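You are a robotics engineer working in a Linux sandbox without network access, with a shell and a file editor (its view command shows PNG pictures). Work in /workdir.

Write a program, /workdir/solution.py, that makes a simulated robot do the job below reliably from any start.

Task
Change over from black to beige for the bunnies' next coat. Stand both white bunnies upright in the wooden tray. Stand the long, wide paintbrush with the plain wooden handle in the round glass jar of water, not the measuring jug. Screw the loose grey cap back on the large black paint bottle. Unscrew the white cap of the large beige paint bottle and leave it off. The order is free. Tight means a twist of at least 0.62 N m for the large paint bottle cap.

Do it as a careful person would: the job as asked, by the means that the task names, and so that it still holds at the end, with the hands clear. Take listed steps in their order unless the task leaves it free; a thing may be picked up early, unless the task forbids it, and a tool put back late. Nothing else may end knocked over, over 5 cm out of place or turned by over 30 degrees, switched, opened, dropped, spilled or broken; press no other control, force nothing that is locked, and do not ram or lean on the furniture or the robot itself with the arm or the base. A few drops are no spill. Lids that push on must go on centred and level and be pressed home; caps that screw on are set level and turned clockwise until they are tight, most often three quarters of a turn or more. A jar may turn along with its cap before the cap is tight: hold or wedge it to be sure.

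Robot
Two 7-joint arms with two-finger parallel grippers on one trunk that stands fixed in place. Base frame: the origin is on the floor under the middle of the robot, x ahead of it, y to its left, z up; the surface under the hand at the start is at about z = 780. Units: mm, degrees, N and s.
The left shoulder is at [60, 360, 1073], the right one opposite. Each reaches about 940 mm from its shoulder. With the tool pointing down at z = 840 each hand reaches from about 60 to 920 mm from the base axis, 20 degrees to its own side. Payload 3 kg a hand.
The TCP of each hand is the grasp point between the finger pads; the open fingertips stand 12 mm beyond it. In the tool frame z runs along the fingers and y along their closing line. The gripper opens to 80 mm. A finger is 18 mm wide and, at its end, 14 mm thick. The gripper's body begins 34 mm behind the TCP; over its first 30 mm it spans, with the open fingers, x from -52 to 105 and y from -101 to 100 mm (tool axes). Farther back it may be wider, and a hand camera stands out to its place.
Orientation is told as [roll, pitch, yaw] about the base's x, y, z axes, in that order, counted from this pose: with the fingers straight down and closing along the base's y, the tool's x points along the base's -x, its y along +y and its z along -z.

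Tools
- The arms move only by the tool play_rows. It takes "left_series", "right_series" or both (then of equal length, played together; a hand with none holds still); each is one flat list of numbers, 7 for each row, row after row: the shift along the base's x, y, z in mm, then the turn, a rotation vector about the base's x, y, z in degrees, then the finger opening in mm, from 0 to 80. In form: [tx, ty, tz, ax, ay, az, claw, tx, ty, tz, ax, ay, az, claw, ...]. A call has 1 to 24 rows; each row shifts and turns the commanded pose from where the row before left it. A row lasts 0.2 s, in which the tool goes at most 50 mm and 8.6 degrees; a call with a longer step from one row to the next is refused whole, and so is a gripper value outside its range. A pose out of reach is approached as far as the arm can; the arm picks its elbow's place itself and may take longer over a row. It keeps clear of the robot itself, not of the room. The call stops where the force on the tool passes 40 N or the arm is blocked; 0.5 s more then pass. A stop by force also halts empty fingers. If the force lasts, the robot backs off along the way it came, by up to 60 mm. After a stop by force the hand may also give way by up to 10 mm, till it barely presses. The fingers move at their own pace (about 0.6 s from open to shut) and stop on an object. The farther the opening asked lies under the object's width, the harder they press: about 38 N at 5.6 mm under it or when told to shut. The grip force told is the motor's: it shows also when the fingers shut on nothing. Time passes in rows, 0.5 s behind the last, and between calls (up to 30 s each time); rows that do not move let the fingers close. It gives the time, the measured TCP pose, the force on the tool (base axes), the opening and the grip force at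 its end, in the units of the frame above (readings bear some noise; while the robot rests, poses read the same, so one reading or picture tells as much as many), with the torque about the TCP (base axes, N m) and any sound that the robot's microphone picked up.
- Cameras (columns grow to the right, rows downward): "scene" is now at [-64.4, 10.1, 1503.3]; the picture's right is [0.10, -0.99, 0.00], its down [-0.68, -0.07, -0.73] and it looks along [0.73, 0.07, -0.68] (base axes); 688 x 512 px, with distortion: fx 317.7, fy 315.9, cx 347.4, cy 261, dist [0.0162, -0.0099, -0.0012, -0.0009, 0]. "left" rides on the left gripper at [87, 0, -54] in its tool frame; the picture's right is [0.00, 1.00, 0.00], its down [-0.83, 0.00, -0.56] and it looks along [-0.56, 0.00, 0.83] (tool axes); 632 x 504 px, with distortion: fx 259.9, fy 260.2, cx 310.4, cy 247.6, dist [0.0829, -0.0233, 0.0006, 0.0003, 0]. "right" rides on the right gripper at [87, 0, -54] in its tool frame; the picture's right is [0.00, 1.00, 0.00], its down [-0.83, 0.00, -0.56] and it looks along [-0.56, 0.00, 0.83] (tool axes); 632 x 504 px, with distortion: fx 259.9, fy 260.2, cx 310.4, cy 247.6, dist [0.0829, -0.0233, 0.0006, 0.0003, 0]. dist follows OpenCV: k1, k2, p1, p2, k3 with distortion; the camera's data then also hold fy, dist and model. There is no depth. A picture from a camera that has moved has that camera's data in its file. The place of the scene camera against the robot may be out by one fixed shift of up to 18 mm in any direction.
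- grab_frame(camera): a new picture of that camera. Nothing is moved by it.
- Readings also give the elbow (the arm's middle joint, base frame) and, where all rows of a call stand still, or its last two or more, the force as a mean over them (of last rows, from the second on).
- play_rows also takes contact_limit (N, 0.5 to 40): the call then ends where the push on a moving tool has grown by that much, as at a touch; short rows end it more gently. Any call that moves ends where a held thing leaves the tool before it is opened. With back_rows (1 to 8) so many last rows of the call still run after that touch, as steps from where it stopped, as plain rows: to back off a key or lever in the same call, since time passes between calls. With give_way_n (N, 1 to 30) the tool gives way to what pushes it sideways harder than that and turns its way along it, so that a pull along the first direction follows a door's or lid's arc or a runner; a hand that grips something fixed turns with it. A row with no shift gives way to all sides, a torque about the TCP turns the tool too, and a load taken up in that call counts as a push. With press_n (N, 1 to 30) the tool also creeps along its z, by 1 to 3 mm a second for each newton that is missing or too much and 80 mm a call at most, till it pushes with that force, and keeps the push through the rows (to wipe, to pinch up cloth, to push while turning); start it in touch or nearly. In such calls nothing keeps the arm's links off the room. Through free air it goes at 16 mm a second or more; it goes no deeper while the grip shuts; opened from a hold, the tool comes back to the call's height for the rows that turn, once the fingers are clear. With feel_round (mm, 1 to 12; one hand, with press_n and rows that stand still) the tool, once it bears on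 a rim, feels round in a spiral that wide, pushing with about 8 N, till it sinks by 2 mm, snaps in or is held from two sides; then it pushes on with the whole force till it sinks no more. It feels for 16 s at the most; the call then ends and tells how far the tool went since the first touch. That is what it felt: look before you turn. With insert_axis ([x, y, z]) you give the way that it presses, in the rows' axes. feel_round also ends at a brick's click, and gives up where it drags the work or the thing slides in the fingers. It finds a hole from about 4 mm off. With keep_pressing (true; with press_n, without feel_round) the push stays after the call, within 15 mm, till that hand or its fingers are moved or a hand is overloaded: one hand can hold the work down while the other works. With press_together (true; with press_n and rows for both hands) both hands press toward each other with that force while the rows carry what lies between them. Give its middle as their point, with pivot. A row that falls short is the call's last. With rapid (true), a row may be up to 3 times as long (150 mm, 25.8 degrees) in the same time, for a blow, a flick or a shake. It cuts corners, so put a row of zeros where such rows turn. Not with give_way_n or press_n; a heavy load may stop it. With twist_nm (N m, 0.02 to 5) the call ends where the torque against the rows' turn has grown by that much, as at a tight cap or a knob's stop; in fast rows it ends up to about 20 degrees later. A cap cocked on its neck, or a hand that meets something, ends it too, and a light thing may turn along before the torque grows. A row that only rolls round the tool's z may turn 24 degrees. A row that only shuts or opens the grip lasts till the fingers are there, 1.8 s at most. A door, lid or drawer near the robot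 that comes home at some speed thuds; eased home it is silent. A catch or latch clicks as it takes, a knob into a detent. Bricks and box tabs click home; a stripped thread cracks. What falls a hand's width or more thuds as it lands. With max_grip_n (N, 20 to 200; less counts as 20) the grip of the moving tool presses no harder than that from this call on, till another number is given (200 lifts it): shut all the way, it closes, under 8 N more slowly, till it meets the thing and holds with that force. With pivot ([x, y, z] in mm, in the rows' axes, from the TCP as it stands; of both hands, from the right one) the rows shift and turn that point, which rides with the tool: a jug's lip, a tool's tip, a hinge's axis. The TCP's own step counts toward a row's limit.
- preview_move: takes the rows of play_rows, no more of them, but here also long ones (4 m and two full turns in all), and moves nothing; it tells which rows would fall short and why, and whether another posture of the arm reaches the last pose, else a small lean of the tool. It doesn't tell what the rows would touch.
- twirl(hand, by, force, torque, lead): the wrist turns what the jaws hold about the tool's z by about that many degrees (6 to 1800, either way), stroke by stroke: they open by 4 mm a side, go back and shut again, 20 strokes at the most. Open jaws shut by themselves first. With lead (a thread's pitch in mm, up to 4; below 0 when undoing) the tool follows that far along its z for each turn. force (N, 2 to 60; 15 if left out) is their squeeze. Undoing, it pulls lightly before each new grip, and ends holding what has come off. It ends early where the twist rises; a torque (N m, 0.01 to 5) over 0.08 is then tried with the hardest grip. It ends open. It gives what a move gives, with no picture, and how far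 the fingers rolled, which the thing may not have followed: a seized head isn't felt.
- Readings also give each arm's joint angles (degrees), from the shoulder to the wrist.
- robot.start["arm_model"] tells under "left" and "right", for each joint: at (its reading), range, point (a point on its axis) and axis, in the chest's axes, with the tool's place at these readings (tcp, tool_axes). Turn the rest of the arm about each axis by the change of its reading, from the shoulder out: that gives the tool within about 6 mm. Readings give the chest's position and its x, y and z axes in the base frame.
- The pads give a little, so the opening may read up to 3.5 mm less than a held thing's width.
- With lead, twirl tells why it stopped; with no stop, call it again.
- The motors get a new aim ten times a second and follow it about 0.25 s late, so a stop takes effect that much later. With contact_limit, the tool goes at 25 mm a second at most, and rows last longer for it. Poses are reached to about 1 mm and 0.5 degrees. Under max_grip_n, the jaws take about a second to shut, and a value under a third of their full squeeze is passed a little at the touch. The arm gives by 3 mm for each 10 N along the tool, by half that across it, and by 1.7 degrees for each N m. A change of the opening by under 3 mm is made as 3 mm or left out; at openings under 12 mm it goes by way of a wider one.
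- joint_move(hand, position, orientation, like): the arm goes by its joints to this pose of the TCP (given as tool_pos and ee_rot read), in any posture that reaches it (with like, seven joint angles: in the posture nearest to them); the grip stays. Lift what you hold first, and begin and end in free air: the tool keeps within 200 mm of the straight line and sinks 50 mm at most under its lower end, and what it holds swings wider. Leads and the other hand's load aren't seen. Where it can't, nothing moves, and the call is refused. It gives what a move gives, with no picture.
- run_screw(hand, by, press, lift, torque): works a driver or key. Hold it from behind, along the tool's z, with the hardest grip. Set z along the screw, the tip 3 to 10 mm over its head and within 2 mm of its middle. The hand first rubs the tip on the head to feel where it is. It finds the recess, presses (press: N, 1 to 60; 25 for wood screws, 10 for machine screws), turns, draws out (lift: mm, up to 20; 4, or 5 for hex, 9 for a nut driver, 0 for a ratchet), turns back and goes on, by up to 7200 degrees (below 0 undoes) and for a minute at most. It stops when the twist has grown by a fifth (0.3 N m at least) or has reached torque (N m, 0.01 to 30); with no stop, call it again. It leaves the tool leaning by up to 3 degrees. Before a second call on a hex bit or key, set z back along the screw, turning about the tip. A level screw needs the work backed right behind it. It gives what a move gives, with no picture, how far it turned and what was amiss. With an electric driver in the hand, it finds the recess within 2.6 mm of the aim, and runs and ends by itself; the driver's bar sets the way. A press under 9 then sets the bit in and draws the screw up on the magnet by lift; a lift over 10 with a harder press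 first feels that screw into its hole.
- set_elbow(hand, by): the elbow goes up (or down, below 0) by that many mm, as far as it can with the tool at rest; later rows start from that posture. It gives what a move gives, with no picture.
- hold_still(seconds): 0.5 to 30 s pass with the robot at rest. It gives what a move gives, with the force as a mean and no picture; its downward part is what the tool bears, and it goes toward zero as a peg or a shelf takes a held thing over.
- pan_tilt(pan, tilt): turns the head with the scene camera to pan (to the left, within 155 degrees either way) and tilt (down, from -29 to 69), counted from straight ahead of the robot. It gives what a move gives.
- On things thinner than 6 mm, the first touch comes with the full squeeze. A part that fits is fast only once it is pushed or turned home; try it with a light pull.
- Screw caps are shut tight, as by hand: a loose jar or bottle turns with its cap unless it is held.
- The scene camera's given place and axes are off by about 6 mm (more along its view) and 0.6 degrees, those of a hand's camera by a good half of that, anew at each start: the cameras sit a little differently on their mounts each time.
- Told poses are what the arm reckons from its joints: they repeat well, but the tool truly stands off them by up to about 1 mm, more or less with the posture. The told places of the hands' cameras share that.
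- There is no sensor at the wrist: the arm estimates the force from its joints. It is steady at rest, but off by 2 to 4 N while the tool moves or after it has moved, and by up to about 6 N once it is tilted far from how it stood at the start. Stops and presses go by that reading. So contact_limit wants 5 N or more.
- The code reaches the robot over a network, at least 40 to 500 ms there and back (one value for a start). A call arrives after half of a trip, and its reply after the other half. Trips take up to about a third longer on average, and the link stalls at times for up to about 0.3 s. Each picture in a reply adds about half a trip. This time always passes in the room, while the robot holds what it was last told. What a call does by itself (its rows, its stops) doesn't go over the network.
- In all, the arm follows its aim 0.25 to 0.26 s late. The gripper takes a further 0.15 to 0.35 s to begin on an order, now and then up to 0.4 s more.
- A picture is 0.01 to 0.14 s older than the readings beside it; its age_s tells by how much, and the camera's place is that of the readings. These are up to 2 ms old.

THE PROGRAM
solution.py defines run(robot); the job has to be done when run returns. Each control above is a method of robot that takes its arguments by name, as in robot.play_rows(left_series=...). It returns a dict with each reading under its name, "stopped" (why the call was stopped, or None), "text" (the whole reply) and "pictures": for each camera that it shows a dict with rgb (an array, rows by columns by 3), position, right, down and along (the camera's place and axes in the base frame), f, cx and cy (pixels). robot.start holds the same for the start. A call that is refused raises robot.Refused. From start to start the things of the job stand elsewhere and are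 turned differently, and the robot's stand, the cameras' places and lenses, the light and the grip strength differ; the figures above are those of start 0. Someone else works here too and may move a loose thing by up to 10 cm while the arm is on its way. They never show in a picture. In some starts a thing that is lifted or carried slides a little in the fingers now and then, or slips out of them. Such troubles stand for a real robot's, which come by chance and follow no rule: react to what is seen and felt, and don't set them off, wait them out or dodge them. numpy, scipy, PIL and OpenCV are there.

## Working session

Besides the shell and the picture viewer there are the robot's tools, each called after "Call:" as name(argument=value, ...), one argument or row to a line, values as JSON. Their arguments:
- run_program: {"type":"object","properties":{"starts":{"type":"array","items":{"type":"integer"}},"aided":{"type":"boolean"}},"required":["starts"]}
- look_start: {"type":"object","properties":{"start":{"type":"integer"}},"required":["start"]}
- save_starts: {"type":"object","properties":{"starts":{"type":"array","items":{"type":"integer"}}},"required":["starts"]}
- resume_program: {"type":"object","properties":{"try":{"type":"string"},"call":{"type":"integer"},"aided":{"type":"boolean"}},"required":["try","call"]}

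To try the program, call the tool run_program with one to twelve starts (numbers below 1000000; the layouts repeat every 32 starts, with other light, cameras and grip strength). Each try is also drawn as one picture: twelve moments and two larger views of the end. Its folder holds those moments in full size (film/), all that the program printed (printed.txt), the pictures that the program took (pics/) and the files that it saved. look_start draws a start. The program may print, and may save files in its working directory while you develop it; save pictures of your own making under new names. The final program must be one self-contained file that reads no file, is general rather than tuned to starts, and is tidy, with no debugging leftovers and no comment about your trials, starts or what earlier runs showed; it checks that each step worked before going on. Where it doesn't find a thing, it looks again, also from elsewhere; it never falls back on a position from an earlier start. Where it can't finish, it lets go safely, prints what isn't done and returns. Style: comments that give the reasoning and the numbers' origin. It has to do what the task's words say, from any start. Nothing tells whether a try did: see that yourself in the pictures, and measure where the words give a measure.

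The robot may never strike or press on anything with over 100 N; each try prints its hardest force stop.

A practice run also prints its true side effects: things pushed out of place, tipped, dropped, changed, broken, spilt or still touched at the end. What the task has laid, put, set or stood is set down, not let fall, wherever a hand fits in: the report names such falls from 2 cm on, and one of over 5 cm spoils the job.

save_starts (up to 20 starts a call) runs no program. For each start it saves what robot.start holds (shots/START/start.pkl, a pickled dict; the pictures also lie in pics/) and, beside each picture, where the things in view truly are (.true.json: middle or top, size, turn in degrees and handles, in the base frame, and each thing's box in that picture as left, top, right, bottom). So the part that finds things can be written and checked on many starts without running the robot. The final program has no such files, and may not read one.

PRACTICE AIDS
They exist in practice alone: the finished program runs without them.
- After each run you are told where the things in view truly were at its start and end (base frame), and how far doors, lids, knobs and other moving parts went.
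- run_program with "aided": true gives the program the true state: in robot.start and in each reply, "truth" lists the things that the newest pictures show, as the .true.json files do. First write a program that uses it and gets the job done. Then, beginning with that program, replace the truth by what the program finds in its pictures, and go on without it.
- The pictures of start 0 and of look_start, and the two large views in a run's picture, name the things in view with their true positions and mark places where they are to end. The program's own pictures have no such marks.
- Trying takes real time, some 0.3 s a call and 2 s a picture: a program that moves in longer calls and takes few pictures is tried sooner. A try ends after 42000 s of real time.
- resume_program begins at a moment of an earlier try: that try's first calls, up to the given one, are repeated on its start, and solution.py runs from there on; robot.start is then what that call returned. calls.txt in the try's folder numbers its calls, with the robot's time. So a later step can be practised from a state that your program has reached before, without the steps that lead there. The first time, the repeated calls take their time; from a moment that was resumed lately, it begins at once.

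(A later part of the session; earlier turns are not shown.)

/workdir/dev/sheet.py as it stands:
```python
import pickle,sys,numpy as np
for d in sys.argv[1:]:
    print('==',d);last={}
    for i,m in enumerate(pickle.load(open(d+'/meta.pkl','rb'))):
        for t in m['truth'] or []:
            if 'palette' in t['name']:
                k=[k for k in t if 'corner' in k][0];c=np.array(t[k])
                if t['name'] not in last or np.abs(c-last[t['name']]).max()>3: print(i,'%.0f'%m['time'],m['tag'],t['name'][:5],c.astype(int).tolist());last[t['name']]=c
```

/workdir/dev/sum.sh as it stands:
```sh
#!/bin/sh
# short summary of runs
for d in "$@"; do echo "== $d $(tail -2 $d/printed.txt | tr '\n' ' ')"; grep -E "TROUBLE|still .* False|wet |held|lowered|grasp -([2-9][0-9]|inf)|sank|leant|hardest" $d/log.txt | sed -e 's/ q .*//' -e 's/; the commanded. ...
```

Call:
run_program(
  starts=[47,53,57,63,35,36,41,42],
  aided=true,
)

```text
start 47: the program ran to its end; ended at 754 s after 340 calls; force stops 0; side effects: none; picture: runs/021_start47/film.png
truly, at the start (base frame, mm): bunny figurine middle [640.0, 105.0, 810.0], turned 6.0 degrees; wooden tray top [505.0, 416.0, 785.0], turned -92.0 degrees; bunny figurine middle [657.0, 196.0, 810.0], turned -3.0 degrees; wide flat paintbrush middle [635.0, -306.0, 785.0], turned 82.0 degrees; rinse jar middle [492.0, -502.0, 828.0], turned 121.0 degrees; large paint bottle middle [677.0, -98.0, 851.0], turned -113.0 degrees; large paint bottle middle [546.0, -105.0, 851.0], turned -85.0 degrees; large paint bottle cap middle [546.0, -105.0, 919.0], turned -85.0 degrees; paint cup middle [725.0, -320.0, 798.0], turned -90.0 degrees; banding wheel plate middle [700.0, 445.0, 820.0], turned to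 0.0 degrees (shut 0.0, open 360.0); lower palette sheet middle [727.0, 90.0, 780.0], its own corners [[605.0, 226.0, 782.0], [618.0, -39.0, 781.0], [842.0, -41.0, 780.0], [835.0, 239.0, 787.0]], 100% lying open; upper palette sheet middle [731.0, 83.0, 781.0], its own corners [[604.0, 220.0, 783.0], [635.0, -64.0, 787.0], [849.0, -54.0, 785.0], [834.0, 238.0, 787.0]], 100% lying open; large paint bottle cap middle [520.0, -200.0, 792.0], turned -90.0 degrees; paint cup middle [745.0, -245.0, 798.0], turned -90.0 degrees; banding wheel middle [700.0, 445.0, 797.0], turned -90.0 degrees; fine paintbrush middle [853.0, -579.0, 862.0], turned 153.0 degrees
truly, at the end (base frame, mm): bunny figurine middle [503.0, 354.0, 815.0], turned -176.0 degrees; wooden tray top [505.0, 416.0, 785.0], turned -92.0 degrees; bunny figurine middle [509.0, 475.0, 815.0], turned -155.0 degrees; wide flat paintbrush middle [454.0, -507.0, 892.0], turned 5.0 degrees; rinse jar middle [492.0, -502.0, 828.0], turned 121.0 degrees; large paint bottle middle [678.0, -97.0, 851.0], turned -114.0 degrees; large paint bottle middle [546.0, -104.0, 851.0], turned -83.0 degrees; wooden tray middle [505.0, 416.0, 791.0], turned -92.0 degrees; banding wheel plate middle [700.0, 445.0, 820.0], turned to 0.0 degrees (shut 0.0, open 360.0); banding wheel middle [700.0, 445.0, 797.0], turned -90.0 degrees; cleaning rag middle [683.0, -637.0, 781.0], its own corners [[591.0, -558.0, 781.0], [603.0, -725.0, 781.0], [770.0, -714.0, 783.0], [758.0, -548.0, 781.0]], 100% lying open; craft dryer middle [730.0, 644.0, 809.0], turned -135.0 degrees
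truly, parts that move: banding wheel plate turns from 0 (shut) to 360 (open) degrees: 0 at the start, 0 to 0 on the way, 0 at the end; craft dryer switch slides from 0 (shut) to 12 (open) mm: 0 at the start, 0 to 0 on the way, 0 at the end
All done.
time 754 cpu 45 pictures 70

start 53: the program ran to its end; ended at 1164 s after 526 calls; force stops 0; side effects: none; picture: runs/021_start53/film.png
truly, at the start (base frame, mm): bunny figurine middle [567.0, 294.0, 810.0], turned -177.0 degrees; wooden tray top [434.0, 291.0, 785.0], turned -90.0 degrees; bunny figurine middle [675.0, 100.0, 810.0], turned -29.0 degrees; wide flat paintbrush middle [585.0, -206.0, 785.0], turned 82.0 degrees; rinse jar middle [416.0, -464.0, 828.0], turned 106.0 degrees; large paint bottle middle [627.0, 2.0, 851.0], turned -113.0 degrees; large paint bottle middle [515.0, 26.0, 851.0], turned 63.0 degrees; large paint bottle cap middle [515.0, 26.0, 919.0], turned 63.0 degrees; paint cup middle [675.0, -220.0, 798.0], turned -90.0 degrees; paint cup middle [695.0, -145.0, 798.0], turned -90.0 degrees; large paint bottle cap middle [470.0, -100.0, 792.0], turned -90.0 degrees; paint cup middle [713.0, -68.0, 798.0], turned -90.0 degrees; small paint bottle cap middle [860.0, -265.0, 865.0], turned -76.0 degrees; wooden tray middle [434.0, 291.0, 791.0], turned -90.0 degrees; lower palette sheet middle [677.0, 190.0, 780.0], its own corners [[555.0, 326.0, 781.0], [568.0, 61.0, 781.0], [792.0, 59.0, 780.0], [785.0, 339.0, 786.0]], 100% lying open; upper palette sheet middle [681.0, 183.0, 781.0], its own corners [[554.0, 319.0, 781.0], [586.0, 36.0, 787.0], [799.0, 46.0, 785.0], [783.0, 338.0, 787.0]], 100% lying open
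truly, at the end (base frame, mm): bunny figurine middle [435.0, 230.0, 815.0], turned -5.0 degrees; wooden tray top [434.0, 291.0, 785.0], turned -90.0 degrees; bunny figurine middle [432.0, 351.0, 815.0], turned -157.0 degrees; wide flat paintbrush middle [377.0, -466.0, 892.0], turned 3.0 degrees; rinse jar middle [416.0, -464.0, 828.0], turned 106.0 degrees; large paint bottle middle [627.0, 2.0, 851.0], turned -114.0 degrees; large paint bottle middle [516.0, 28.0, 851.0], turned 68.0 degrees; large paint bottle cap middle [474.0, 524.0, 792.0], turned -34.0 degrees; wooden tray middle [434.0, 291.0, 791.0], turned -90.0 degrees; banding wheel plate middle [650.0, 545.0, 820.0], turned to 0.0 degrees (shut 0.0, open 360.0); cleaning rag middle [633.0, -537.0, 781.0], its own corners [[541.0, -458.0, 781.0], [553.0, -625.0, 781.0], [720.0, -614.0, 783.0], [708.0, -448.0, 781.0]], 100% lying open; banding wheel middle [650.0, 545.0, 797.0], turned -90.0 degrees; fine paintbrush middle [803.0, -479.0, 862.0], turned 153.0 degrees
truly, parts that move: banding wheel plate turns from 0 (shut) to 360 (open) degrees: 0 at the start, 0 to 0 on the way, 0 at the end; craft dryer switch slides from 0 (shut) to 12 (open) mm: 0 at the start, 0 to 0 on the way, 0 at the end
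While standing the bunnies in the tray: the load slipped out of the left hand.
While standing the bunnies in the tray: the load slipped out of the left hand.
All done.
time 1164 cpu 136 pictures 111

start 57: the program ran to its end; ended at 817 s after 331 calls; force stops 0; side effects: none; picture: runs/021_start57/film.png
truly, at the start (base frame, mm): bunny figurine middle [691.0, 77.0, 810.0], turned 90.0 degrees; wooden tray top [460.0, 250.0, 785.0], turned -90.0 degrees; bunny figurine middle [750.0, 18.0, 810.0], turned 91.0 degrees; wide flat paintbrush middle [635.0, -356.0, 785.0], turned 82.0 degrees; rinse jar middle [500.0, -410.0, 828.0], turned -90.0 degrees; large paint bottle middle [677.0, -148.0, 851.0], turned -113.0 degrees; large paint bottle middle [480.0, -60.0, 851.0], turned -90.0 degrees; large paint bottle cap middle [480.0, -60.0, 919.0], turned -90.0 degrees; paint cup middle [725.0, -370.0, 798.0], turned -90.0 degrees; large paint bottle cap middle [520.0, -250.0, 792.0], turned -90.0 degrees; paint cup middle [745.0, -295.0, 798.0], turned -90.0 degrees; paint cup middle [763.0, -218.0, 798.0], turned -90.0 degrees; lower palette sheet middle [727.0, 40.0, 780.0], its own corners [[605.0, 176.0, 783.0], [618.0, -89.0, 781.0], [842.0, -91.0, 780.0], [835.0, 189.0, 786.0]], 100% lying open; upper palette sheet middle [731.0, 33.0, 781.0], its own corners [[604.0, 170.0, 783.0], [635.0, -114.0, 786.0], [849.0, -104.0, 785.0], [834.0, 188.0, 787.0]], 100% lying open; wooden tray middle [460.0, 250.0, 791.0], turned -90.0 degrees; small paint bottle cap middle [910.0, -415.0, 865.0], turned -76.0 degrees
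truly, at the end (base frame, mm): bunny figurine middle [460.0, 310.0, 815.0], turned -156.0 degrees; wooden tray top [460.0, 250.0, 785.0], turned -90.0 degrees; bunny figurine middle [460.0, 191.0, 815.0], turned 145.0 degrees; wide flat paintbrush middle [462.0, -410.0, 892.0], turned 2.0 degrees; rinse jar middle [500.0, -410.0, 828.0], turned -90.0 degrees; large paint bottle middle [677.0, -148.0, 851.0], turned -114.0 degrees; large paint bottle middle [479.0, -57.0, 851.0], turned -83.0 degrees; wooden tray middle [460.0, 250.0, 791.0], turned -90.0 degrees; banding wheel plate middle [700.0, 395.0, 820.0], turned to 0.0 degrees (shut 0.0, open 360.0); banding wheel middle [700.0, 395.0, 797.0], turned -90.0 degrees; craft dryer middle [730.0, 594.0, 809.0], turned -135.0 degrees; paint cup middle [725.0, -370.0, 798.0], turned -90.0 degrees; cleaning rag middle [683.0, -687.0, 781.0], its own corners [[591.0, -608.0, 781.0], [603.0, -775.0, 781.0], [770.0, -764.0, 783.0], [758.0, -598.0, 781.0]], 100% lying open
truly, parts that move: banding wheel plate turns from 0 (shut) to 360 (open) degrees: 0 at the start, 0 to 0 on the way, 0 at the end
All done.
time 817 cpu 44 pictures 63

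start 63: the program ran to its end; ended at 1057 s after 419 calls; force stops 0; side effects: none; picture: runs/021_start63/film.png
truly, at the start (base frame, mm): bunny figurine middle [793.0, 299.0, 810.0], turned -3.0 degrees; wooden tray top [434.0, 333.0, 785.0], turned 126.0 degrees; bunny figurine middle [822.0, 149.0, 810.0], turned 69.0 degrees; wide flat paintbrush middle [635.0, -206.0, 785.0], turned 82.0 degrees; rinse jar middle [526.0, -299.0, 828.0], turned 134.0 degrees; large paint bottle middle [677.0, 2.0, 851.0], turned -113.0 degrees; large paint bottle middle [454.0, 28.0, 851.0], turned 115.0 degrees; large paint bottle cap middle [454.0, 28.0, 919.0], turned 115.0 degrees; wooden tray middle [434.0, 333.0, 791.0], turned 126.0 degrees; large paint bottle cap middle [520.0, -100.0, 792.0], turned -90.0 degrees; paint cup middle [725.0, -220.0, 798.0], turned -90.0 degrees; lower palette sheet middle [727.0, 190.0, 780.0], its own corners [[605.0, 326.0, 783.0], [618.0, 61.0, 781.0], [842.0, 59.0, 780.0], [835.0, 339.0, 786.0]], 100% lying open; paint cup middle [745.0, -145.0, 798.0], turned -90.0 degrees; upper palette sheet middle [731.0, 183.0, 781.0], its own corners [[604.0, 320.0, 783.0], [635.0, 36.0, 787.0], [849.0, 46.0, 785.0], [834.0, 338.0, 786.0]], 100% lying open; paint cup middle [763.0, -68.0, 798.0], turned -90.0 degrees; banding wheel plate middle [700.0, 545.0, 820.0], turned to 0.0 degrees (shut 0.0, open 360.0)
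truly, at the end (base frame, mm): bunny figurine middle [398.0, 381.0, 815.0], turned -126.0 degrees; wooden tray top [434.0, 333.0, 785.0], turned 126.0 degrees; bunny figurine middle [468.0, 284.0, 815.0], turned -157.0 degrees; wide flat paintbrush middle [488.0, -300.0, 892.0], turned 2.0 degrees; rinse jar middle [526.0, -299.0, 828.0], turned 134.0 degrees; large paint bottle middle [677.0, 2.0, 851.0], turned -114.0 degrees; large paint bottle middle [454.0, 29.0, 851.0], turned 123.0 degrees; wooden tray middle [434.0, 333.0, 791.0], turned 126.0 degrees; banding wheel plate middle [700.0, 545.0, 820.0], turned to 0.0 degrees (shut 0.0, open 360.0); cleaning rag middle [683.0, -537.0, 781.0], its own corners [[591.0, -458.0, 781.0], [603.0, -625.0, 781.0], [770.0, -614.0, 783.0], [758.0, -448.0, 781.0]], 100% lying open; banding wheel middle [700.0, 545.0, 797.0], turned -90.0 degrees; large paint bottle cap middle [401.0, 150.0, 792.0], turned -162.0 degrees
truly, parts that move: banding wheel plate turns from 0 (shut) to 360 (open) degrees: 0 at the start, 0 to 0 on the way, 0 at the end; glue gun trigger turns from 0 (shut) to 22 (open) degrees: -0 at the start, -0 to -0 on the way, -0 at the end; glue gun switch slides from 0 (shut) to 10 (open) mm: 0 at the start, 0 to 0 on the way, 0 at the end
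While standing the bunnies in the tray: the load slid half out of the left hand.
All done.
time 1056 cpu 75 pictures 94

start 35: the program ran to its end; ended at 759 s after 350 calls; force stops 0; side effects: none; picture: runs/021_start35/film.png
truly, at the start (base frame, mm): bunny figurine middle [667.0, -1.0, 810.0], turned -15.0 degrees; wooden tray top [397.0, 268.0, 785.0], turned -82.0 degrees; bunny figurine middle [590.0, 157.0, 810.0], turned 5.0 degrees; wide flat paintbrush middle [535.0, -306.0, 785.0], turned 82.0 degrees; rinse jar middle [415.0, -467.0, 828.0], turned -95.0 degrees; large paint bottle middle [577.0, -98.0, 851.0], turned -112.0 degrees; large paint bottle middle [449.0, 28.0, 851.0], turned 144.0 degrees; large paint bottle cap middle [449.0, 28.0, 919.0], turned 144.0 degrees; paint cup middle [625.0, -320.0, 798.0], turned -90.0 degrees; paint cup middle [645.0, -245.0, 798.0], turned -90.0 degrees; small paint bottle cap middle [810.0, -365.0, 865.0], turned -76.0 degrees; lower palette sheet middle [627.0, 90.0, 780.0], its own corners [[505.0, 226.0, 783.0], [518.0, -39.0, 781.0], [742.0, -41.0, 780.0], [735.0, 240.0, 786.0]], 100% lying open; upper palette sheet middle [631.0, 83.0, 781.0], its own corners [[504.0, 220.0, 783.0], [535.0, -63.0, 787.0], [749.0, -54.0, 786.0], [734.0, 238.0, 787.0]], 100% lying open; large paint bottle cap middle [420.0, -200.0, 792.0], turned -90.0 degrees; small paint bottle cap middle [818.0, -433.0, 865.0], turned -91.0 degrees; paint cup middle [663.0, -168.0, 798.0], turned -90.0 degrees
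truly, at the end (base frame, mm): bunny figurine middle [391.0, 326.0, 815.0], turned -36.0 degrees; wooden tray top [397.0, 268.0, 785.0], turned -82.0 degrees; bunny figurine middle [406.0, 208.0, 815.0], turned 174.0 degrees; wide flat paintbrush middle [377.0, -469.0, 892.0], turned 0.0 degrees; rinse jar middle [415.0, -467.0, 828.0], turned -95.0 degrees; large paint bottle middle [577.0, -97.0, 851.0], turned -113.0 degrees; large paint bottle middle [449.0, 28.0, 851.0], turned 144.0 degrees; large paint bottle cap middle [428.0, 498.0, 792.0], turned 107.0 degrees; banding wheel plate middle [600.0, 445.0, 820.0], turned to 0.0 degrees (shut 0.0, open 360.0); banding wheel middle [600.0, 445.0, 797.0], turned -90.0 degrees; wooden tray middle [397.0, 268.0, 791.0], turned -82.0 degrees; cleaning rag middle [583.0, -637.0, 781.0], its own corners [[491.0, -558.0, 781.0], [503.0, -725.0, 781.0], [670.0, -714.0, 783.0], [658.0, -547.0, 781.0]], 100% lying open; craft dryer middle [630.0, 644.0, 809.0], turned -135.0 degrees; paint cup middle [625.0, -320.0, 798.0], turned -90.0 degrees; fine paintbrush middle [753.0, -579.0, 862.0], turned 153.0 degrees; small flat paintbrush middle [772.0, -599.0, 866.0], turned -98.0 degrees
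truly, parts that move: banding wheel plate turns from 0 (shut) to 360 (open) degrees: 0 at the start, 0 to 0 on the way, 0 at the end; craft dryer switch slides from 0 (shut) to 12 (open) mm: 0 at the start, 0 to 0 on the way, 0 at the end
All done.
time 759 cpu 47 pictures 63

start 36: the program ran to its end; ended at 962 s after 402 calls; force stops 0; side effects: none; picture: runs/021_start36/film.png
truly, at the start (base frame, mm): bunny figurine middle [677.0, 251.0, 810.0], turned -164.0 degrees; wooden tray top [500.0, 294.0, 785.0], turned -75.0 degrees; bunny figurine middle [721.0, 110.0, 810.0], turned -62.0 degrees; wide flat paintbrush middle [685.0, -256.0, 785.0], turned 82.0 degrees; rinse jar middle [546.0, -267.0, 828.0], turned 15.0 degrees; large paint bottle middle [727.0, -48.0, 851.0], turned -113.0 degrees; large paint bottle middle [415.0, -143.0, 851.0], turned -141.0 degrees; large paint bottle cap middle [415.0, -143.0, 919.0], turned -141.0 degrees; wooden tray middle [500.0, 294.0, 791.0], turned -75.0 degrees; large paint bottle cap middle [570.0, -150.0, 792.0], turned -90.0 degrees; lower palette sheet middle [777.0, 140.0, 780.0], its own corners [[655.0, 276.0, 781.0], [668.0, 11.0, 781.0], [892.0, 9.0, 780.0], [885.0, 289.0, 787.0]], 100% lying open; upper palette sheet middle [781.0, 133.0, 781.0], its own corners [[654.0, 270.0, 781.0], [685.0, -14.0, 787.0], [899.0, -4.0, 785.0], [884.0, 288.0, 787.0]], 100% lying open
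truly, at the end (base frame, mm): bunny figurine middle [518.0, 239.0, 815.0], turned 4.0 degrees; wooden tray top [500.0, 294.0, 785.0], turned -75.0 degrees; bunny figurine middle [485.0, 353.0, 815.0], turned 52.0 degrees; wide flat paintbrush middle [508.0, -267.0, 892.0], turned 0.0 degrees; rinse jar middle [546.0, -267.0, 828.0], turned 15.0 degrees; large paint bottle middle [728.0, -47.0, 851.0], turned -113.0 degrees; large paint bottle middle [416.0, -143.0, 851.0], turned -141.0 degrees; large paint bottle cap middle [500.0, -375.0, 792.0], turned -85.0 degrees; wooden tray middle [500.0, 294.0, 791.0], turned -75.0 degrees; banding wheel plate middle [750.0, 495.0, 820.0], turned to 0.0 degrees (shut 0.0, open 360.0); banding wheel middle [750.0, 495.0, 797.0], turned -90.0 degrees; cleaning rag middle [733.0, -587.0, 781.0], its own corners [[641.0, -508.0, 781.0], [653.0, -675.0, 781.0], [820.0, -664.0, 783.0], [808.0, -498.0, 781.0]], 100% lying open
truly, parts that move: banding wheel plate turns from 0 (shut) to 360 (open) degrees: 0 at the start, 0 to 0 on the way, 0 at the end
While standing the bunnies in the tray: the load did not touch down where it should.
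All done.
time 962 cpu 71 pictures 82

start 41: the program ran to its end; ended at 762 s after 353 calls; force stops 0; side effects: none; picture: runs/021_start41/film.png
truly, at the start (base frame, mm): bunny figurine middle [634.0, 241.0, 810.0], turned 64.0 degrees; wooden tray top [420.0, 331.0, 785.0], turned -108.0 degrees; bunny figurine middle [665.0, 153.0, 810.0], turned -60.0 degrees; wide flat paintbrush middle [635.0, -256.0, 785.0], turned 82.0 degrees; rinse jar middle [396.0, -517.0, 828.0], turned 65.0 degrees; large paint bottle middle [677.0, -48.0, 851.0], turned -113.0 degrees; large paint bottle middle [421.0, -74.0, 851.0], turned 135.0 degrees; large paint bottle cap middle [421.0, -74.0, 919.0], turned 135.0 degrees; large paint bottle cap middle [520.0, -150.0, 792.0], turned -90.0 degrees; lower palette sheet middle [727.0, 140.0, 780.0], its own corners [[605.0, 276.0, 782.0], [618.0, 11.0, 781.0], [842.0, 9.0, 780.0], [835.0, 289.0, 787.0]], 100% lying open; upper palette sheet middle [731.0, 133.0, 781.0], its own corners [[605.0, 270.0, 781.0], [635.0, -14.0, 787.0], [849.0, -5.0, 785.0], [834.0, 287.0, 787.0]], 100% lying open; paint cup middle [725.0, -270.0, 798.0], turned -90.0 degrees; paint cup middle [745.0, -195.0, 798.0], turned -90.0 degrees; wooden tray middle [420.0, 331.0, 791.0], turned -108.0 degrees; banding wheel plate middle [700.0, 495.0, 820.0], turned to 0.0 degrees (shut 0.0, open 360.0)
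truly, at the end (base frame, mm): bunny figurine middle [441.0, 387.0, 815.0], turned -5.0 degrees; wooden tray top [420.0, 331.0, 785.0], turned -108.0 degrees; bunny figurine middle [403.0, 273.0, 815.0], turned -156.0 degrees; wide flat paintbrush middle [358.0, -516.0, 892.0], turned -1.0 degrees; rinse jar middle [396.0, -517.0, 828.0], turned 65.0 degrees; large paint bottle middle [678.0, -46.0, 851.0], turned -118.0 degrees; large paint bottle middle [421.0, -74.0, 851.0], turned 135.0 degrees; wooden tray middle [420.0, 331.0, 791.0], turned -108.0 degrees; banding wheel plate middle [700.0, 495.0, 820.0], turned to 0.0 degrees (shut 0.0, open 360.0); large paint bottle cap middle [475.0, -225.0, 792.0], turned -81.0 degrees; banding wheel middle [700.0, 495.0, 797.0], turned -90.0 degrees; cleaning rag middle [683.0, -587.0, 781.0], its own corners [[591.0, -508.0, 781.0], [603.0, -675.0, 781.0], [770.0, -664.0, 783.0], [758.0, -498.0, 781.0]], 100% lying open
truly, parts that move: banding wheel plate turns from 0 (shut) to 360 (open) degrees: 0 at the start, 0 to 0 on the way, 0 at the end
All done.
time 762 cpu 43 pictures 66

start 42: the program ran to its end; ended at 774 s after 343 calls; force stops 0; side effects: none; picture: runs/021_start42/film.png
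truly, at the start (base frame, mm): bunny figurine middle [634.0, 17.0, 810.0], turned 128.0 degrees; wooden tray top [334.0, 212.0, 785.0], turned -91.0 degrees; bunny figurine middle [688.0, 184.0, 810.0], turned 151.0 degrees; wide flat paintbrush middle [585.0, -356.0, 785.0], turned 82.0 degrees; rinse jar middle [325.0, -542.0, 828.0], turned -164.0 degrees; large paint bottle middle [627.0, -148.0, 851.0], turned -112.0 degrees; large paint bottle middle [463.0, 118.0, 851.0], turned 31.0 degrees; large paint bottle cap middle [463.0, 118.0, 919.0], turned 30.0 degrees; large paint bottle cap middle [470.0, -250.0, 792.0], turned -90.0 degrees; paint cup middle [675.0, -370.0, 798.0], turned -90.0 degrees; paint cup middle [695.0, -295.0, 798.0], turned -90.0 degrees; paint cup middle [713.0, -218.0, 798.0], turned -90.0 degrees; small paint bottle cap middle [860.0, -415.0, 865.0], turned -76.0 degrees
truly, at the end (base frame, mm): bunny figurine middle [336.0, 275.0, 815.0], turned 134.0 degrees; wooden tray top [334.0, 212.0, 785.0], turned -91.0 degrees; bunny figurine middle [333.0, 152.0, 815.0], turned 175.0 degrees; wide flat paintbrush middle [287.0, -541.0, 892.0], turned 0.0 degrees; rinse jar middle [325.0, -542.0, 828.0], turned -164.0 degrees; large paint bottle middle [629.0, -147.0, 851.0], turned -113.0 degrees; large paint bottle middle [463.0, 118.0, 851.0], turned 31.0 degrees; large paint bottle cap middle [475.0, 274.0, 792.0], turned 53.0 degrees; banding wheel plate middle [650.0, 395.0, 820.0], turned to 0.0 degrees (shut 0.0, open 360.0); banding wheel middle [650.0, 395.0, 797.0], turned -90.0 degrees; craft dryer middle [680.0, 594.0, 809.0], turned -135.0 degrees; wooden tray middle [334.0, 212.0, 791.0], turned -91.0 degrees;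 paint cup middle [675.0, -370.0, 798.0], turned -90.0 degrees; cleaning rag middle [633.0, -687.0, 781.0], its own corners [[541.0, -608.0, 781.0], [553.0, -775.0, 781.0], [720.0, -764.0, 783.0], [708.0, -597.0, 781.0]], 100% lying open; large paint bottle cap middle [629.0, -147.0, 919.0], turned 65.0 degrees; paint cup middle [695.0, -295.0, 798.0], turned -90.0 degrees
truly, parts that move: banding wheel plate turns from 0 (shut) to 360 (open) degrees: 0 at the start, 0 to 0 on the way, 0 at the end; craft dryer switch slides from 0 (shut) to 12 (open) mm: 0 at the start, 0 to 0 on the way, 0 at the end; glue gun trigger turns from 0 (shut) to 22 (open) degrees: -0 at the start, -0 to -0 on the way, -0 at the end; glue gun switch slides from 0 (shut) to 10 (open) mm: 0 at the start, 0 to 0 on the way, 0 at the end
All done.
time 774 cpu 46 pictures 63
```

```bash
cd /workdir && sh dev/sum.sh runs/021* ; python dev/sheet.py runs/021*
```

```text
== runs/021_start35 All done. time 759 cpu 47 pictures 63 
 144.1 lowered 0.3 -0.2 -0.5
 201.4 lowered 0.5 0.2 -0.4
 267.5 held BLACK_OPEN(578 -98 780 y0 r0 c0.83 e1.36) err 0.8 -0.2 75.0
 304.5 lowered 0.2 -0.0 12.7
 471.9 held BEIGE_CAPPED(449 28 780 y0 r0 c0.81 e0.81) err -0.2 -0.2 -105.0
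 577.2 lowered 0.6 -0.4 -0.8
 751.1 wet True WET_BRUSH(414 -468 780 y0 r0 c0.74 e0.94) err -0.5 -0.5
0.21 0.51 0.57 0.62 0.67 0.9 0.88 1.14 
== runs/021_start36 All done. time 962 cpu 71 pictures 82 
 144.2 TROUBLE the load did not touch down where it should
 315.6 lowered 0.3 -0.5 0.0
 373.0 lowered -0.2 -0.3 -0.3
 446.7 held BLACK_OPEN(729 -49 780 y0 r0 c0.77 e1.15) err 1.0 -0.8 75.0
 491.3 lowered -0.4 0.4 0.0
 655.7 held BEIGE_CAPPED(415 -142 780 y0 r0 c0.73 e0.57) err 0.2 0.5 82.5
 765.4 lowered 0.5 -0.1 0.0
 951.8 wet True WET_BRUSH(548 -267 780 y0 r0 c0.81 e0.81) err 1.8 0.0
0.46 0.69 0.73 0.84 0.86 0.98 
== runs/021_start41 All done. time 762 cpu 43 pictures 66 
 126.7 lowered 0.1 0.1 -0.4
 171.0 still tray False
 204.5 lowered 0.7 -0.5 -0.6
 276.6 held BLACK_OPEN(678 -49 780 y0 r0 c0.71 e1.19) err 0.2 -0.8 75.0
 312.0 lowered 0.3 0.7 -0.3
 469.2 held BEIGE_CAPPED(421 -74 780 y0 r0 c0.61 e0.69) err 0.0 0.2 82.5
 571.4 lowered 0.3 0.5 0.1
 755.0 wet True WET_BRUSH(398 -517 780 y-1 r0 c0.67 e0.84) err 2.0 0.2
0.48 0.84 0.81 0.85 0.78 0.83 0.8 0.84 0.91 0.93 0.9 0.59 0.81 1.02 
== runs/021_start42 All done. time 774 cpu 46 pictures 63 
 136.4 lowered -0.5 -0.5 -0.1
 197.3 lowered -0.2 -0.2 -0.6
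 266.4 held BLACK_OPEN(630 -148 780 y0 r0 c0.74 e1.08) err 2.0 0.0 75.0
 303.8 lowered 0.3 0.0 13.3
 309.5    stop right 629.0 -149.2 926.9 -0.2 1.0 0.0 75.0 | stopped in row 5 (right hand): it sank and bears again, or is held from two sides
 462.1 held BEIGE_CAPPED(463 119 780 y0 r0 c0.53 e0.72) err 0.0 0.2 -82.5
 568.1 lowered -0.3 -1.0 -0.6
 764.7 wet True WET_BRUSH(328 -542 780 y-0 r0 c0.50 e0.70) err 2.5 0.5
0.59 0.84 0.96 0.96 1.0 0.99 1.11 
== runs/021_start47 All done. time 754 cpu 45 pictures 70 
 131.3 lowered 0.2 -0.2 -0.6
 186.4 lowered 0.2 -0.0 -0.6
 257.8 held BLACK_OPEN(678 -98 780 y0 r0 c0.76 e1.24) err 0.8 -0.5 75.0
 289.4 lowered -0.5 0.5 -0.2
 438.8 held BEIGE_CAPPED(546 -106 780 y0 r0 c0.86 e0.71) err 0.2 -0.5 -82.5
 541.1 lowered 0.1 -0.8 -0.3
 601.2 still brush False
 746.2 wet True WET_BRUSH(493 -503 780 y6 r0 c0.76 e0.96) err 1.2 -0.8
0.37 0.78 0.85 0.89 
== runs/021_start53 All done. time 1164 cpu 136 pictures 111 
 118.0 TROUBLE the load slipped out of the left hand
 119.4    stop left 578.1 295.7 866.5 0.1 0.0 -0.0 -169.9 | stopped in row 4 (left hand): the held thing left the tool
 240.3 TROUBLE the load slipped out of the left hand
 241.9    stop left 663.8 106.7 913.9 -11.1 -10.1 0.0 -47.7 | stopped in row 6 (left hand): the held thing left the tool
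 339.4 grasp -inf None
 339.4 grasp -24 ('left', '2 3 20', 'cost 0')
 382.9 lowered 0.2 0.3 -1.9
 442.6 lowered -0.7 -0.0 0.0
 460.7 grasp -inf None
 460.7 grasp -48 ('left', '2 3 20', 'cost 0')
 508.8 lowered 0.2 -0.3 -0.1
 521.8 grasp -inf None
 575.5 lowered 1.1 0.6 -3.6
 643.8 lowered -0.1 -0.1 0.5
 711.1 held BLACK_OPEN(627 2 780 y0 r0 c0.76 e1.21) err -1.2 -0.2 67.5
 744.3 lowered 0.1 0.5 0.1
 892.5 held BEIGE_CAPPED(516 26 780 y0 r0 c0.84 e0.77) err 0.5 0.0 -112.5
 993.4 lowered 0.5 -0.5 0.3
1157.3 wet True WET_BRUSH(415 -462 780 y4 r0 c0.81 e0.97) err -1.2 1.5
0.37 0.75 0.91 0.92 0.91 0.83 0.89 0.91 0.95 
== runs/021_start57 All done. time 817 cpu 44 pictures 63 
 149.2 lowered -0.7 0.6 -0.5
 207.6 lowered 0.5 -0.8 -0.3
 282.3 held BLACK_OPEN(678 -149 780 y0 r0 c0.80 e1.38) err 0.8 -0.8 75.0
 317.5 lowered 0.4 -0.4 13.1
 322.5    stop right 678.2 -147.6 926.2 0.8 0.2 -0.0 75.2 | stopped in row 5 (right hand): it sank and bears again, or is held from two sides
 485.2 held BEIGE_CAPPED(480 -59 780 y0 r0 c0.72 e0.89) err 0.2 0.8 -82.5
 601.3 lowered 0.1 -0.0 -0.3
 656.2 grasp -39 ('right', '-25 0 15', 'cost 7')
 806.3 wet True WET_BRUSH(502 -409 780 y2 r0 c0.73 e1.03) err 1.5 1.2
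0.36 0.62 0.57 0.68 0.71 0.86 0.99 
== runs/021_start63 All done. time 1056 cpu 75 pictures 94 
 182.3 lowered -0.1 0.2 -0.6
 226.2 TROUBLE the load slid half out of the left hand
 402.7 lowered -0.2 0.6 -0.8
 493.9 held BLACK_OPEN(677 1 780 y0 r0 c0.74 e1.41) err 0.2 -1.0 75.0
 530.0 lowered -0.1 0.4 -0.2
 697.8 held BEIGE_CAPPED(454 28 780 y0 r0 c0.84 e0.93) err 0.0 -0.2 -82.5
 814.7 lowered 0.2 -0.3 -0.1
 880.0 still brush False
 907.9 grasp -38 ('right', '-95 0 14', 'cost 10')
1047.3 wet True WET_BRUSH(525 -300 780 y2 r0 c0.58 e0.97) err -1.0 -0.8
0.47 0.75 0.85 0.88 1.06 
== runs/021_start35
1 11 survey lower [[736, -47, 780], [735, 240, 786], [505, 226, 783], [530, -50, 780]]
1 11 survey upper [[749, -54, 786], [734, 238, 787], [504, 220, 783], [541, -69, 786]]
== runs/021_start36
2 17 survey lower [[886, 3, 780], [885, 289, 787], [655, 276, 781], [680, -1, 780]]
2 17 survey upper [[899, -4, 785], [884, 288, 787], [654, 270, 781], [691, -19, 786]]
18 138 still_there lower [[887, 4, 780], [884, 291, 786], [654, 275, 783], [675, 5, 780]]
== runs/021_start41
1 10 survey lower [[836, 2, 780], [835, 289, 787], [605, 276, 782], [630, -1, 780]]
1 10 survey upper [[849, -5, 785], [834, 287, 787], [605, 270, 781], [641, -19, 786]]
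== runs/021_start42
1 12 survey lower [[786, -97, 780], [787, 190, 786], [557, 178, 783], [580, -98, 780]]
1 12 survey upper [[798, -104, 785], [786, 188, 786], [556, 172, 783], [591, -117, 786]]
== runs/021_start47
1 10 survey lower [[836, -47, 780], [835, 239, 787], [605, 226, 782], [630, -51, 780]]
1 10 survey upper [[849, -54, 785], [834, 238, 787], [604, 220, 783], [641, -69, 786]]
== runs/021_start53
1 12 survey lower [[786, 53, 780], [785, 339, 786], [555, 326, 781], [580, 49, 780]]
1 12 survey upper [[799, 46, 785], [783, 338, 787], [554, 319, 781], [592, 31, 786]]
== runs/021_start57
1 13 survey lower [[836, -97, 780], [835, 189, 786], [605, 176, 783], [630, -101, 780]]
2 17 survey upper [[849, -104, 785], [834, 188, 787], [604, 170, 783], [641, -119, 785]]
== runs/021_start63
1 11 survey lower [[836, 53, 780], [835, 339, 786], [605, 326, 783], [630, 49, 780]]
1 11 survey upper [[849, 46, 785], [834, 338, 786], [604, 320, 783], [641, 31, 785]]
27 266 survey lower [[836, 56, 780], [834, 343, 786], [604, 328, 783], [630, 52, 780]]
27 266 survey upper [[849, 50, 785], [832, 342, 786], [603, 322, 783], [642, 34, 785]]
```

```bash
cd /workdir && awk '$1>95 && $1<320' runs/021_start36/log.txt | grep -v "  at " | cut -c1-230
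```

```text
 101.7   find second bunny v14+3 BUNNY(677 251 780 y201 r0 c0.60 e0.69) err 0.2 0.2 BUNNY(573 340 780 y124 r0 c0.16 e0.27) err -104.0 88.5
 101.7 inspect second bunny BUNNY(677 251 780 y201 r0 c0.60 e0.69) err 0.2 0.2
 101.7 grasp -2 ('left', '-12 0 29', 'cost 2')
 119.8   find second bunny v17+1 BUNNY(679 251 780 y201 r0 c0.67 e0.70) err 1.8 0.0 BUNNY(644 224 780 y330 r0 c0.32 e0.26) err -33.5 -26.8
 119.8 still second bunny True
 126.2       TRUE bunny figurine 676 249 810 yaw -156.0 tilt 2
 126.2   grip left 25.5 F 45.0 T 0.19
 128.4       TRUE bunny figurine 678 250 823 yaw -159.0 tilt 0
 130.1       TRUE bunny figurine 678 251 867 yaw -159.0 tilt 0
 136.7       TRUE bunny figurine 522 238 865 yaw -1.0 tilt 4
 138.4       TRUE bunny figurine 521 238 852 yaw 0.0 tilt 4
 138.4   find tray v18+1 TRAY(500 295 780 y106 r0 c0.89 e1.15) err 0.2 0.8 TRAY(481 365 780 y106 r0 c0.59 e0.62) err -19.2 71.2
 138.4 still tray True
 141.2       TRUE bunny figurine 521 238 828 yaw -1.0 tilt 4
 144.2       TRUE bunny figurine 521 238 816 yaw -1.0 tilt 2
 144.2    stop left 503.7 236.4 827.9 0.3 -0.4 0.0 11.9 | stopped in row 11 (left hand): the force on the tool changed by as much as was asked; the commanded pose now lies on the row's line, as far along as the tool got
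 144.2 TROUBLE the load did not touch down where it should
 152.7       TRUE bunny figurine 672 247 866 yaw -159.0 tilt 2
 155.3       TRUE bunny figurine 673 248 829 yaw -159.0 tilt 2
 159.1       TRUE bunny figurine 674 248 810 yaw -159.0 tilt 2
 159.1    stop left 689.6 255.9 822.2 -0.4 0.4 0.0 -146.9 | stopped in row 15 (left hand): the force on the tool changed by as much as was asked; the commanded pose now lies on the row's line, as far along as the tool got
 211.5   find tray v19+8 TRAY(498 294 780 y106 r0 c0.85 e1.09) err -1.5 0.0 TRAY(482 352 780 y106 r0 c0.56 e0.58) err -18.5 57.5
 211.5   find jar v19+8 JAR(546 -268 780 y0 r0 c0.50 e0.79) err 0.0 -1.0 JAR(555 -154 780 y0 r0 c0.29 e0.17) err 9.2 113.2
 211.5   find brush v19+8 BRUSH(684 -255 780 y80 r0 c1.09 e0.68) err -1.0 1.0 BRUSH(676 -315 780 y260 r0 c0.89 e0.52) err -9.5 -58.8
 211.5   find grey cap v19+8 GREY_CAP(570 -151 780 y0 r0 c0.79 e0.74) err 0.2 -0.8
 211.5   find black bottle v19+8 BLACK_OPEN(727 -48 780 y0 r0 c0.87 e1.10) err 0.2 -0.5 BLACK_CAPPED(726 -48 780 y0 r0 c0.57 e0.76) err -0.5 0.5
 211.5   find beige bottle v19+8 BEIGE_CAPPED(415 -144 780 y0 r0 c0.75 e0.81) err 0.2 -0.8 BEIGE_OPEN(416 -144 780 y0 r0 c0.39 e0.69) err 0.5 -0.8
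 211.5   find first bunny v19+8 BUNNY(670 248 780 y208 r0 c0.63 e0.46) err -2.0 1.5 BUNNY(722 109 780 y305 r0 c0.53 e0.46) err 0.5 -0.8
 211.5   find second bunny v19+8 BUNNY(722 109 780 y305 r0 c0.53 e0.46) err 0.5 -0.8 BUNNY(962 -320 780 y96 r2 c0.12 e0.28) err 245.2 -429.3
 242.0   find tray v27+3 TRAY(500 294 780 y106 r0 c0.91 e1.22) err -0.2 0.2 TRAY(489 334 780 y106 r0 c0.65 e0.77) err -11.0 39.5
 242.0 inspect tray TRAY(500 294 780 y106 r0 c0.91 e1.22) err -0.2 0.2
 255.6   find first bunny v30+3 BUNNY(674 248 780 y208 r0 c0.59 e0.68) err -0.2 0.5 BUNNY(519 143 780 y300 r1 c0.16 e0.32) err 2.3 -93.0
 255.6 inspect first bunny BUNNY(674 248 780 y208 r0 c0.59 e0.68) err -0.2 0.5
 269.1   find second bunny v33+3 BUNNY(720 111 780 y304 r0 c0.68 e0.76) err -0.5 1.0 BUNNY(613 207 780 y301 r3 c0.10 e0.27) err -61.0 -36.3
 269.1 inspect second bunny BUNNY(720 111 780 y304 r0 c0.68 e0.76) err -0.5 1.0
 269.1 grasp -2 ('left', '-12 0 29', 'cost 2')
 288.6   find first bunny v36+1 BUNNY(672 249 780 y28 r3 c0.69 e0.41) err -4.0 0.0 BUNNY(604 338 780 y255 r2 c0.36 e0.33) err -73.5 90.4
 288.6 still first bunny True
 295.6       TRUE bunny figurine 673 246 810 yaw -149.0 tilt 2
 295.6   grip left 26.0 F 44.5 T 0.18
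 297.8       TRUE bunny figurine 673 246 836 yaw -149.0 tilt 2
 299.5       TRUE bunny figurine 673 246 868 yaw -149.0 tilt 2
 305.1       TRUE bunny figurine 518 239 867 yaw 3.0 tilt 2
 308.1   find tray v37+1 TRAY(500 294 780 y106 r0 c0.90 e1.15) err 0.5 0.5 TRAY(481 366 780 y106 r0 c0.57 e0.61) err -19.2 71.8
 308.1 still tray True
 311.0       TRUE bunny figurine 518 238 841 yaw 4.0 tilt 2
 315.6       TRUE bunny figurine 518 238 815 yaw 4.0 tilt 2
 315.6    stop left 504.2 235.7 813.1 0.3 0.1 -0.0 11.9 | stopped in row 19 (left hand): the force on the tool changed by as much as was asked; the commanded pose now lies on the row's line, as far along as the tool got
 315.6 lowered 0.3 -0.5 0.0
```

```bash
cd /workdir && awk '$1>195 && $1<410' runs/021_start63/log.txt | grep -v "find" | cut -c1-200 | head -50; grep -B3 -A12 "twist -1.5" runs/021_start47/log.txt | head -40 | cut -c1-200
```

```text
 200.2   at left 400 500 1060 0 -0 0 0 q -23 -32 1 151 1 60 -23
 203.7 grasp -19 ('left', '-12 0 29', 'cost 2')
 219.4   at left 766 299 862 0 -15 0 -179 q -1 37 6 102 -12 27 -165
 219.4 still first bunny True
 226.2   grip left 25.5 F 44.3 T 0.08
 226.2 TROUBLE the load slid half out of the left hand
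 228.5       TRUE bunny figurine 770 299 810 yaw -22.0 tilt 1
 230.2       TRUE bunny figurine 770 299 853 yaw -22.0 tilt 1
 234.5       TRUE bunny figurine 770 299 817 yaw -22.0 tilt 1
 234.5   at left 781 299 842 0 -15 0 -179 q -1 42 6 97 -12 26 -166
 237.3       TRUE bunny figurine 770 299 810 yaw -22.0 tilt 0
 237.3    stop left 781.2 298.6 834.5 0.3 -15.0 0.0 -179.1 | stopped in row 9 (left hand): the force on the tool changed by as much as was asked; the commanded pose now lies on the row's line, as far 
 251.1   at left 400 500 1060 0 -0 0 0 q -22 -31 0 151 0 60 -22
 254.7   at right 400 -500 1060 0 -0 0 0 q -13 -32 -9 151 -6 61 -18
 320.9   at left 424 350 970 0 -0 0 -59 q -4 -24 6 159 4 44 -60
 324.5   at left 414 334 970 0 -0 0 -4 q 4 -25 0 161 0 44 0
 329.7   at left 421 317 970 0 -0 0 51 q -4 -24 12 159 7 44 52
 329.7 inspect tray TRAY(434 332 780 y126 r0 c0.93 e1.34) err 0.5 -0.5
 335.7   at left 459 302 970 0 -0 0 -66 q 14 -16 -6 153 -2 43 -56
 339.3   at left 448 287 970 0 -0 0 -11 q 7 -18 4 154 2 43 -1
 342.8   at left 453 270 970 0 -0 0 44 q 0 -16 13 152 5 44 54
 342.8 inspect first bunny BUNNY(468 284 785 y208 r0 c0.47 e0.95) err 0.5 0.0
 351.3   at left 759 316 970 0 -0 0 -60 q -6 33 12 88 -8 60 -52
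 354.9   at left 749 301 970 0 -0 0 -5 q 2 30 4 91 -2 58 1
 358.4   at left 756 284 970 0 -0 0 50 q 10 32 -5 87 3 60 54
 358.4 inspect second bunny BUNNY(770 300 780 y344 r0 c0.68 e0.82) err 0.2 0.5
 358.4 grasp -7 ('left', '-12 0 29', 'cost 2')
 372.4   at left 745 307 862 -4 -14 0 -16 q -2 34 6 107 -0 24 -13
 372.4 still second bunny True
 379.6   grip left 25.2 F 43.9 T 0.14
 381.9       TRUE bunny figurine 771 299 835 yaw -21.0 tilt 0
 383.7       TRUE bunny figurine 770 299 879 yaw -21.0 tilt 0
 388.2       TRUE bunny figurine 400 380 879 yaw -125.0 tilt 0
 394.7       TRUE bunny figurine 398 380 865 yaw -125.0 tilt 0
 394.7   at left 406 392 864 -13 7 0 -120 q -7 -4 -2 159 20 36 -146
 394.7 still tray True
 397.9       TRUE bunny figurine 399 381 841 yaw -126.0 tilt 0
 402.7       TRUE bunny figurine 398 381 815 yaw -126.0 tilt 0
 402.7    stop left 405.3 392.2 813.6 -13.1 7.4 0.0 -120.3 | stopped in row 19 (left hand): the force on the tool changed by as much as was asked; the commanded pose now lies on the row's line, as far
 402.7 lowered -0.2 0.6 -0.8
 362.3   twist -72 -59.8 T -0.13 other 0.1 F 1.8 -0.5 0.2 z 923.0
 368.3   twist -6 -5.9 T 0.02 other 0.05 F 0.7 0.7 -0.3 z 923.9
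 370.1   grip right 51.0 F 35.9 T 0.01
 371.0   twist -1.5 -0.8 T 0.37 other -0.56 F -2.3 -1.3 6.4 z 924.0
 371.9   twist -1.5 -0.9 T 0.78 other -0.94 F -2.8 -2.1 6.7 z 924.0
 372.7   twist -1.5 -1.4 T 0.85 other -1.01 F -2.7 -2.1 6.6 z 924.2
 373.6   twist -1.5 -1.4 T 0.89 other -1.08 F -1.4 -2.7 5.8 z 924.2
 383.7   at right 400 -500 1060 0 -0 0 0 q -21 -32 -1 151 -1 60 -22
 397.0   at left 400 500 1060 0 -0 0 0 q -23 -32 1 151 1 60 -23
 401.8   at right 528 -97 1000 0 -0 0 -27 q 19 3 11 126 -1 51 57
 407.7   at right 529 -115 1000 0 -0 0 28 q 16 2 11 128 -0 51 0
 410.7   at right 544 -126 1000 0 -0 0 83 q 14 3 11 126 -1 51 -56
 410.7   find beige bottle v31+3 BEIGE_CAPPED(546 -106 780 y0 r0 c1.02 e1.17) err -0.2 -0.8 BEIGE_OPEN(546 -106 780 y0 r0 c0.63 e1.04) err -0.2 -0.5
 410.7 inspect beige bottle BEIGE_CAPPED(546 -106 780 y0 r0 c1.02 e1.17) err -0.2 -0.8
 422.8   at right 553 -162 892 69 9 -0 98 q 2 25 1 125 76 75 -148
 422.8   find beige bottle v34+1 BEIGE_CAPPED(546 -104 780 y0 r0 c0.80 e1.21) err -0.5 1.5 BEIGE_OPEN(545 -102 780 y0 r0 c0.60 e1.22) err -0.8 2.5
 422.8 still beige bottle True
 428.3   grip right 47.3 F 36.1 T -0.06
 432.8   at left 546 -106 1000 0 -0 0 -118 q 41 25 3 94 -2 60 -74
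```

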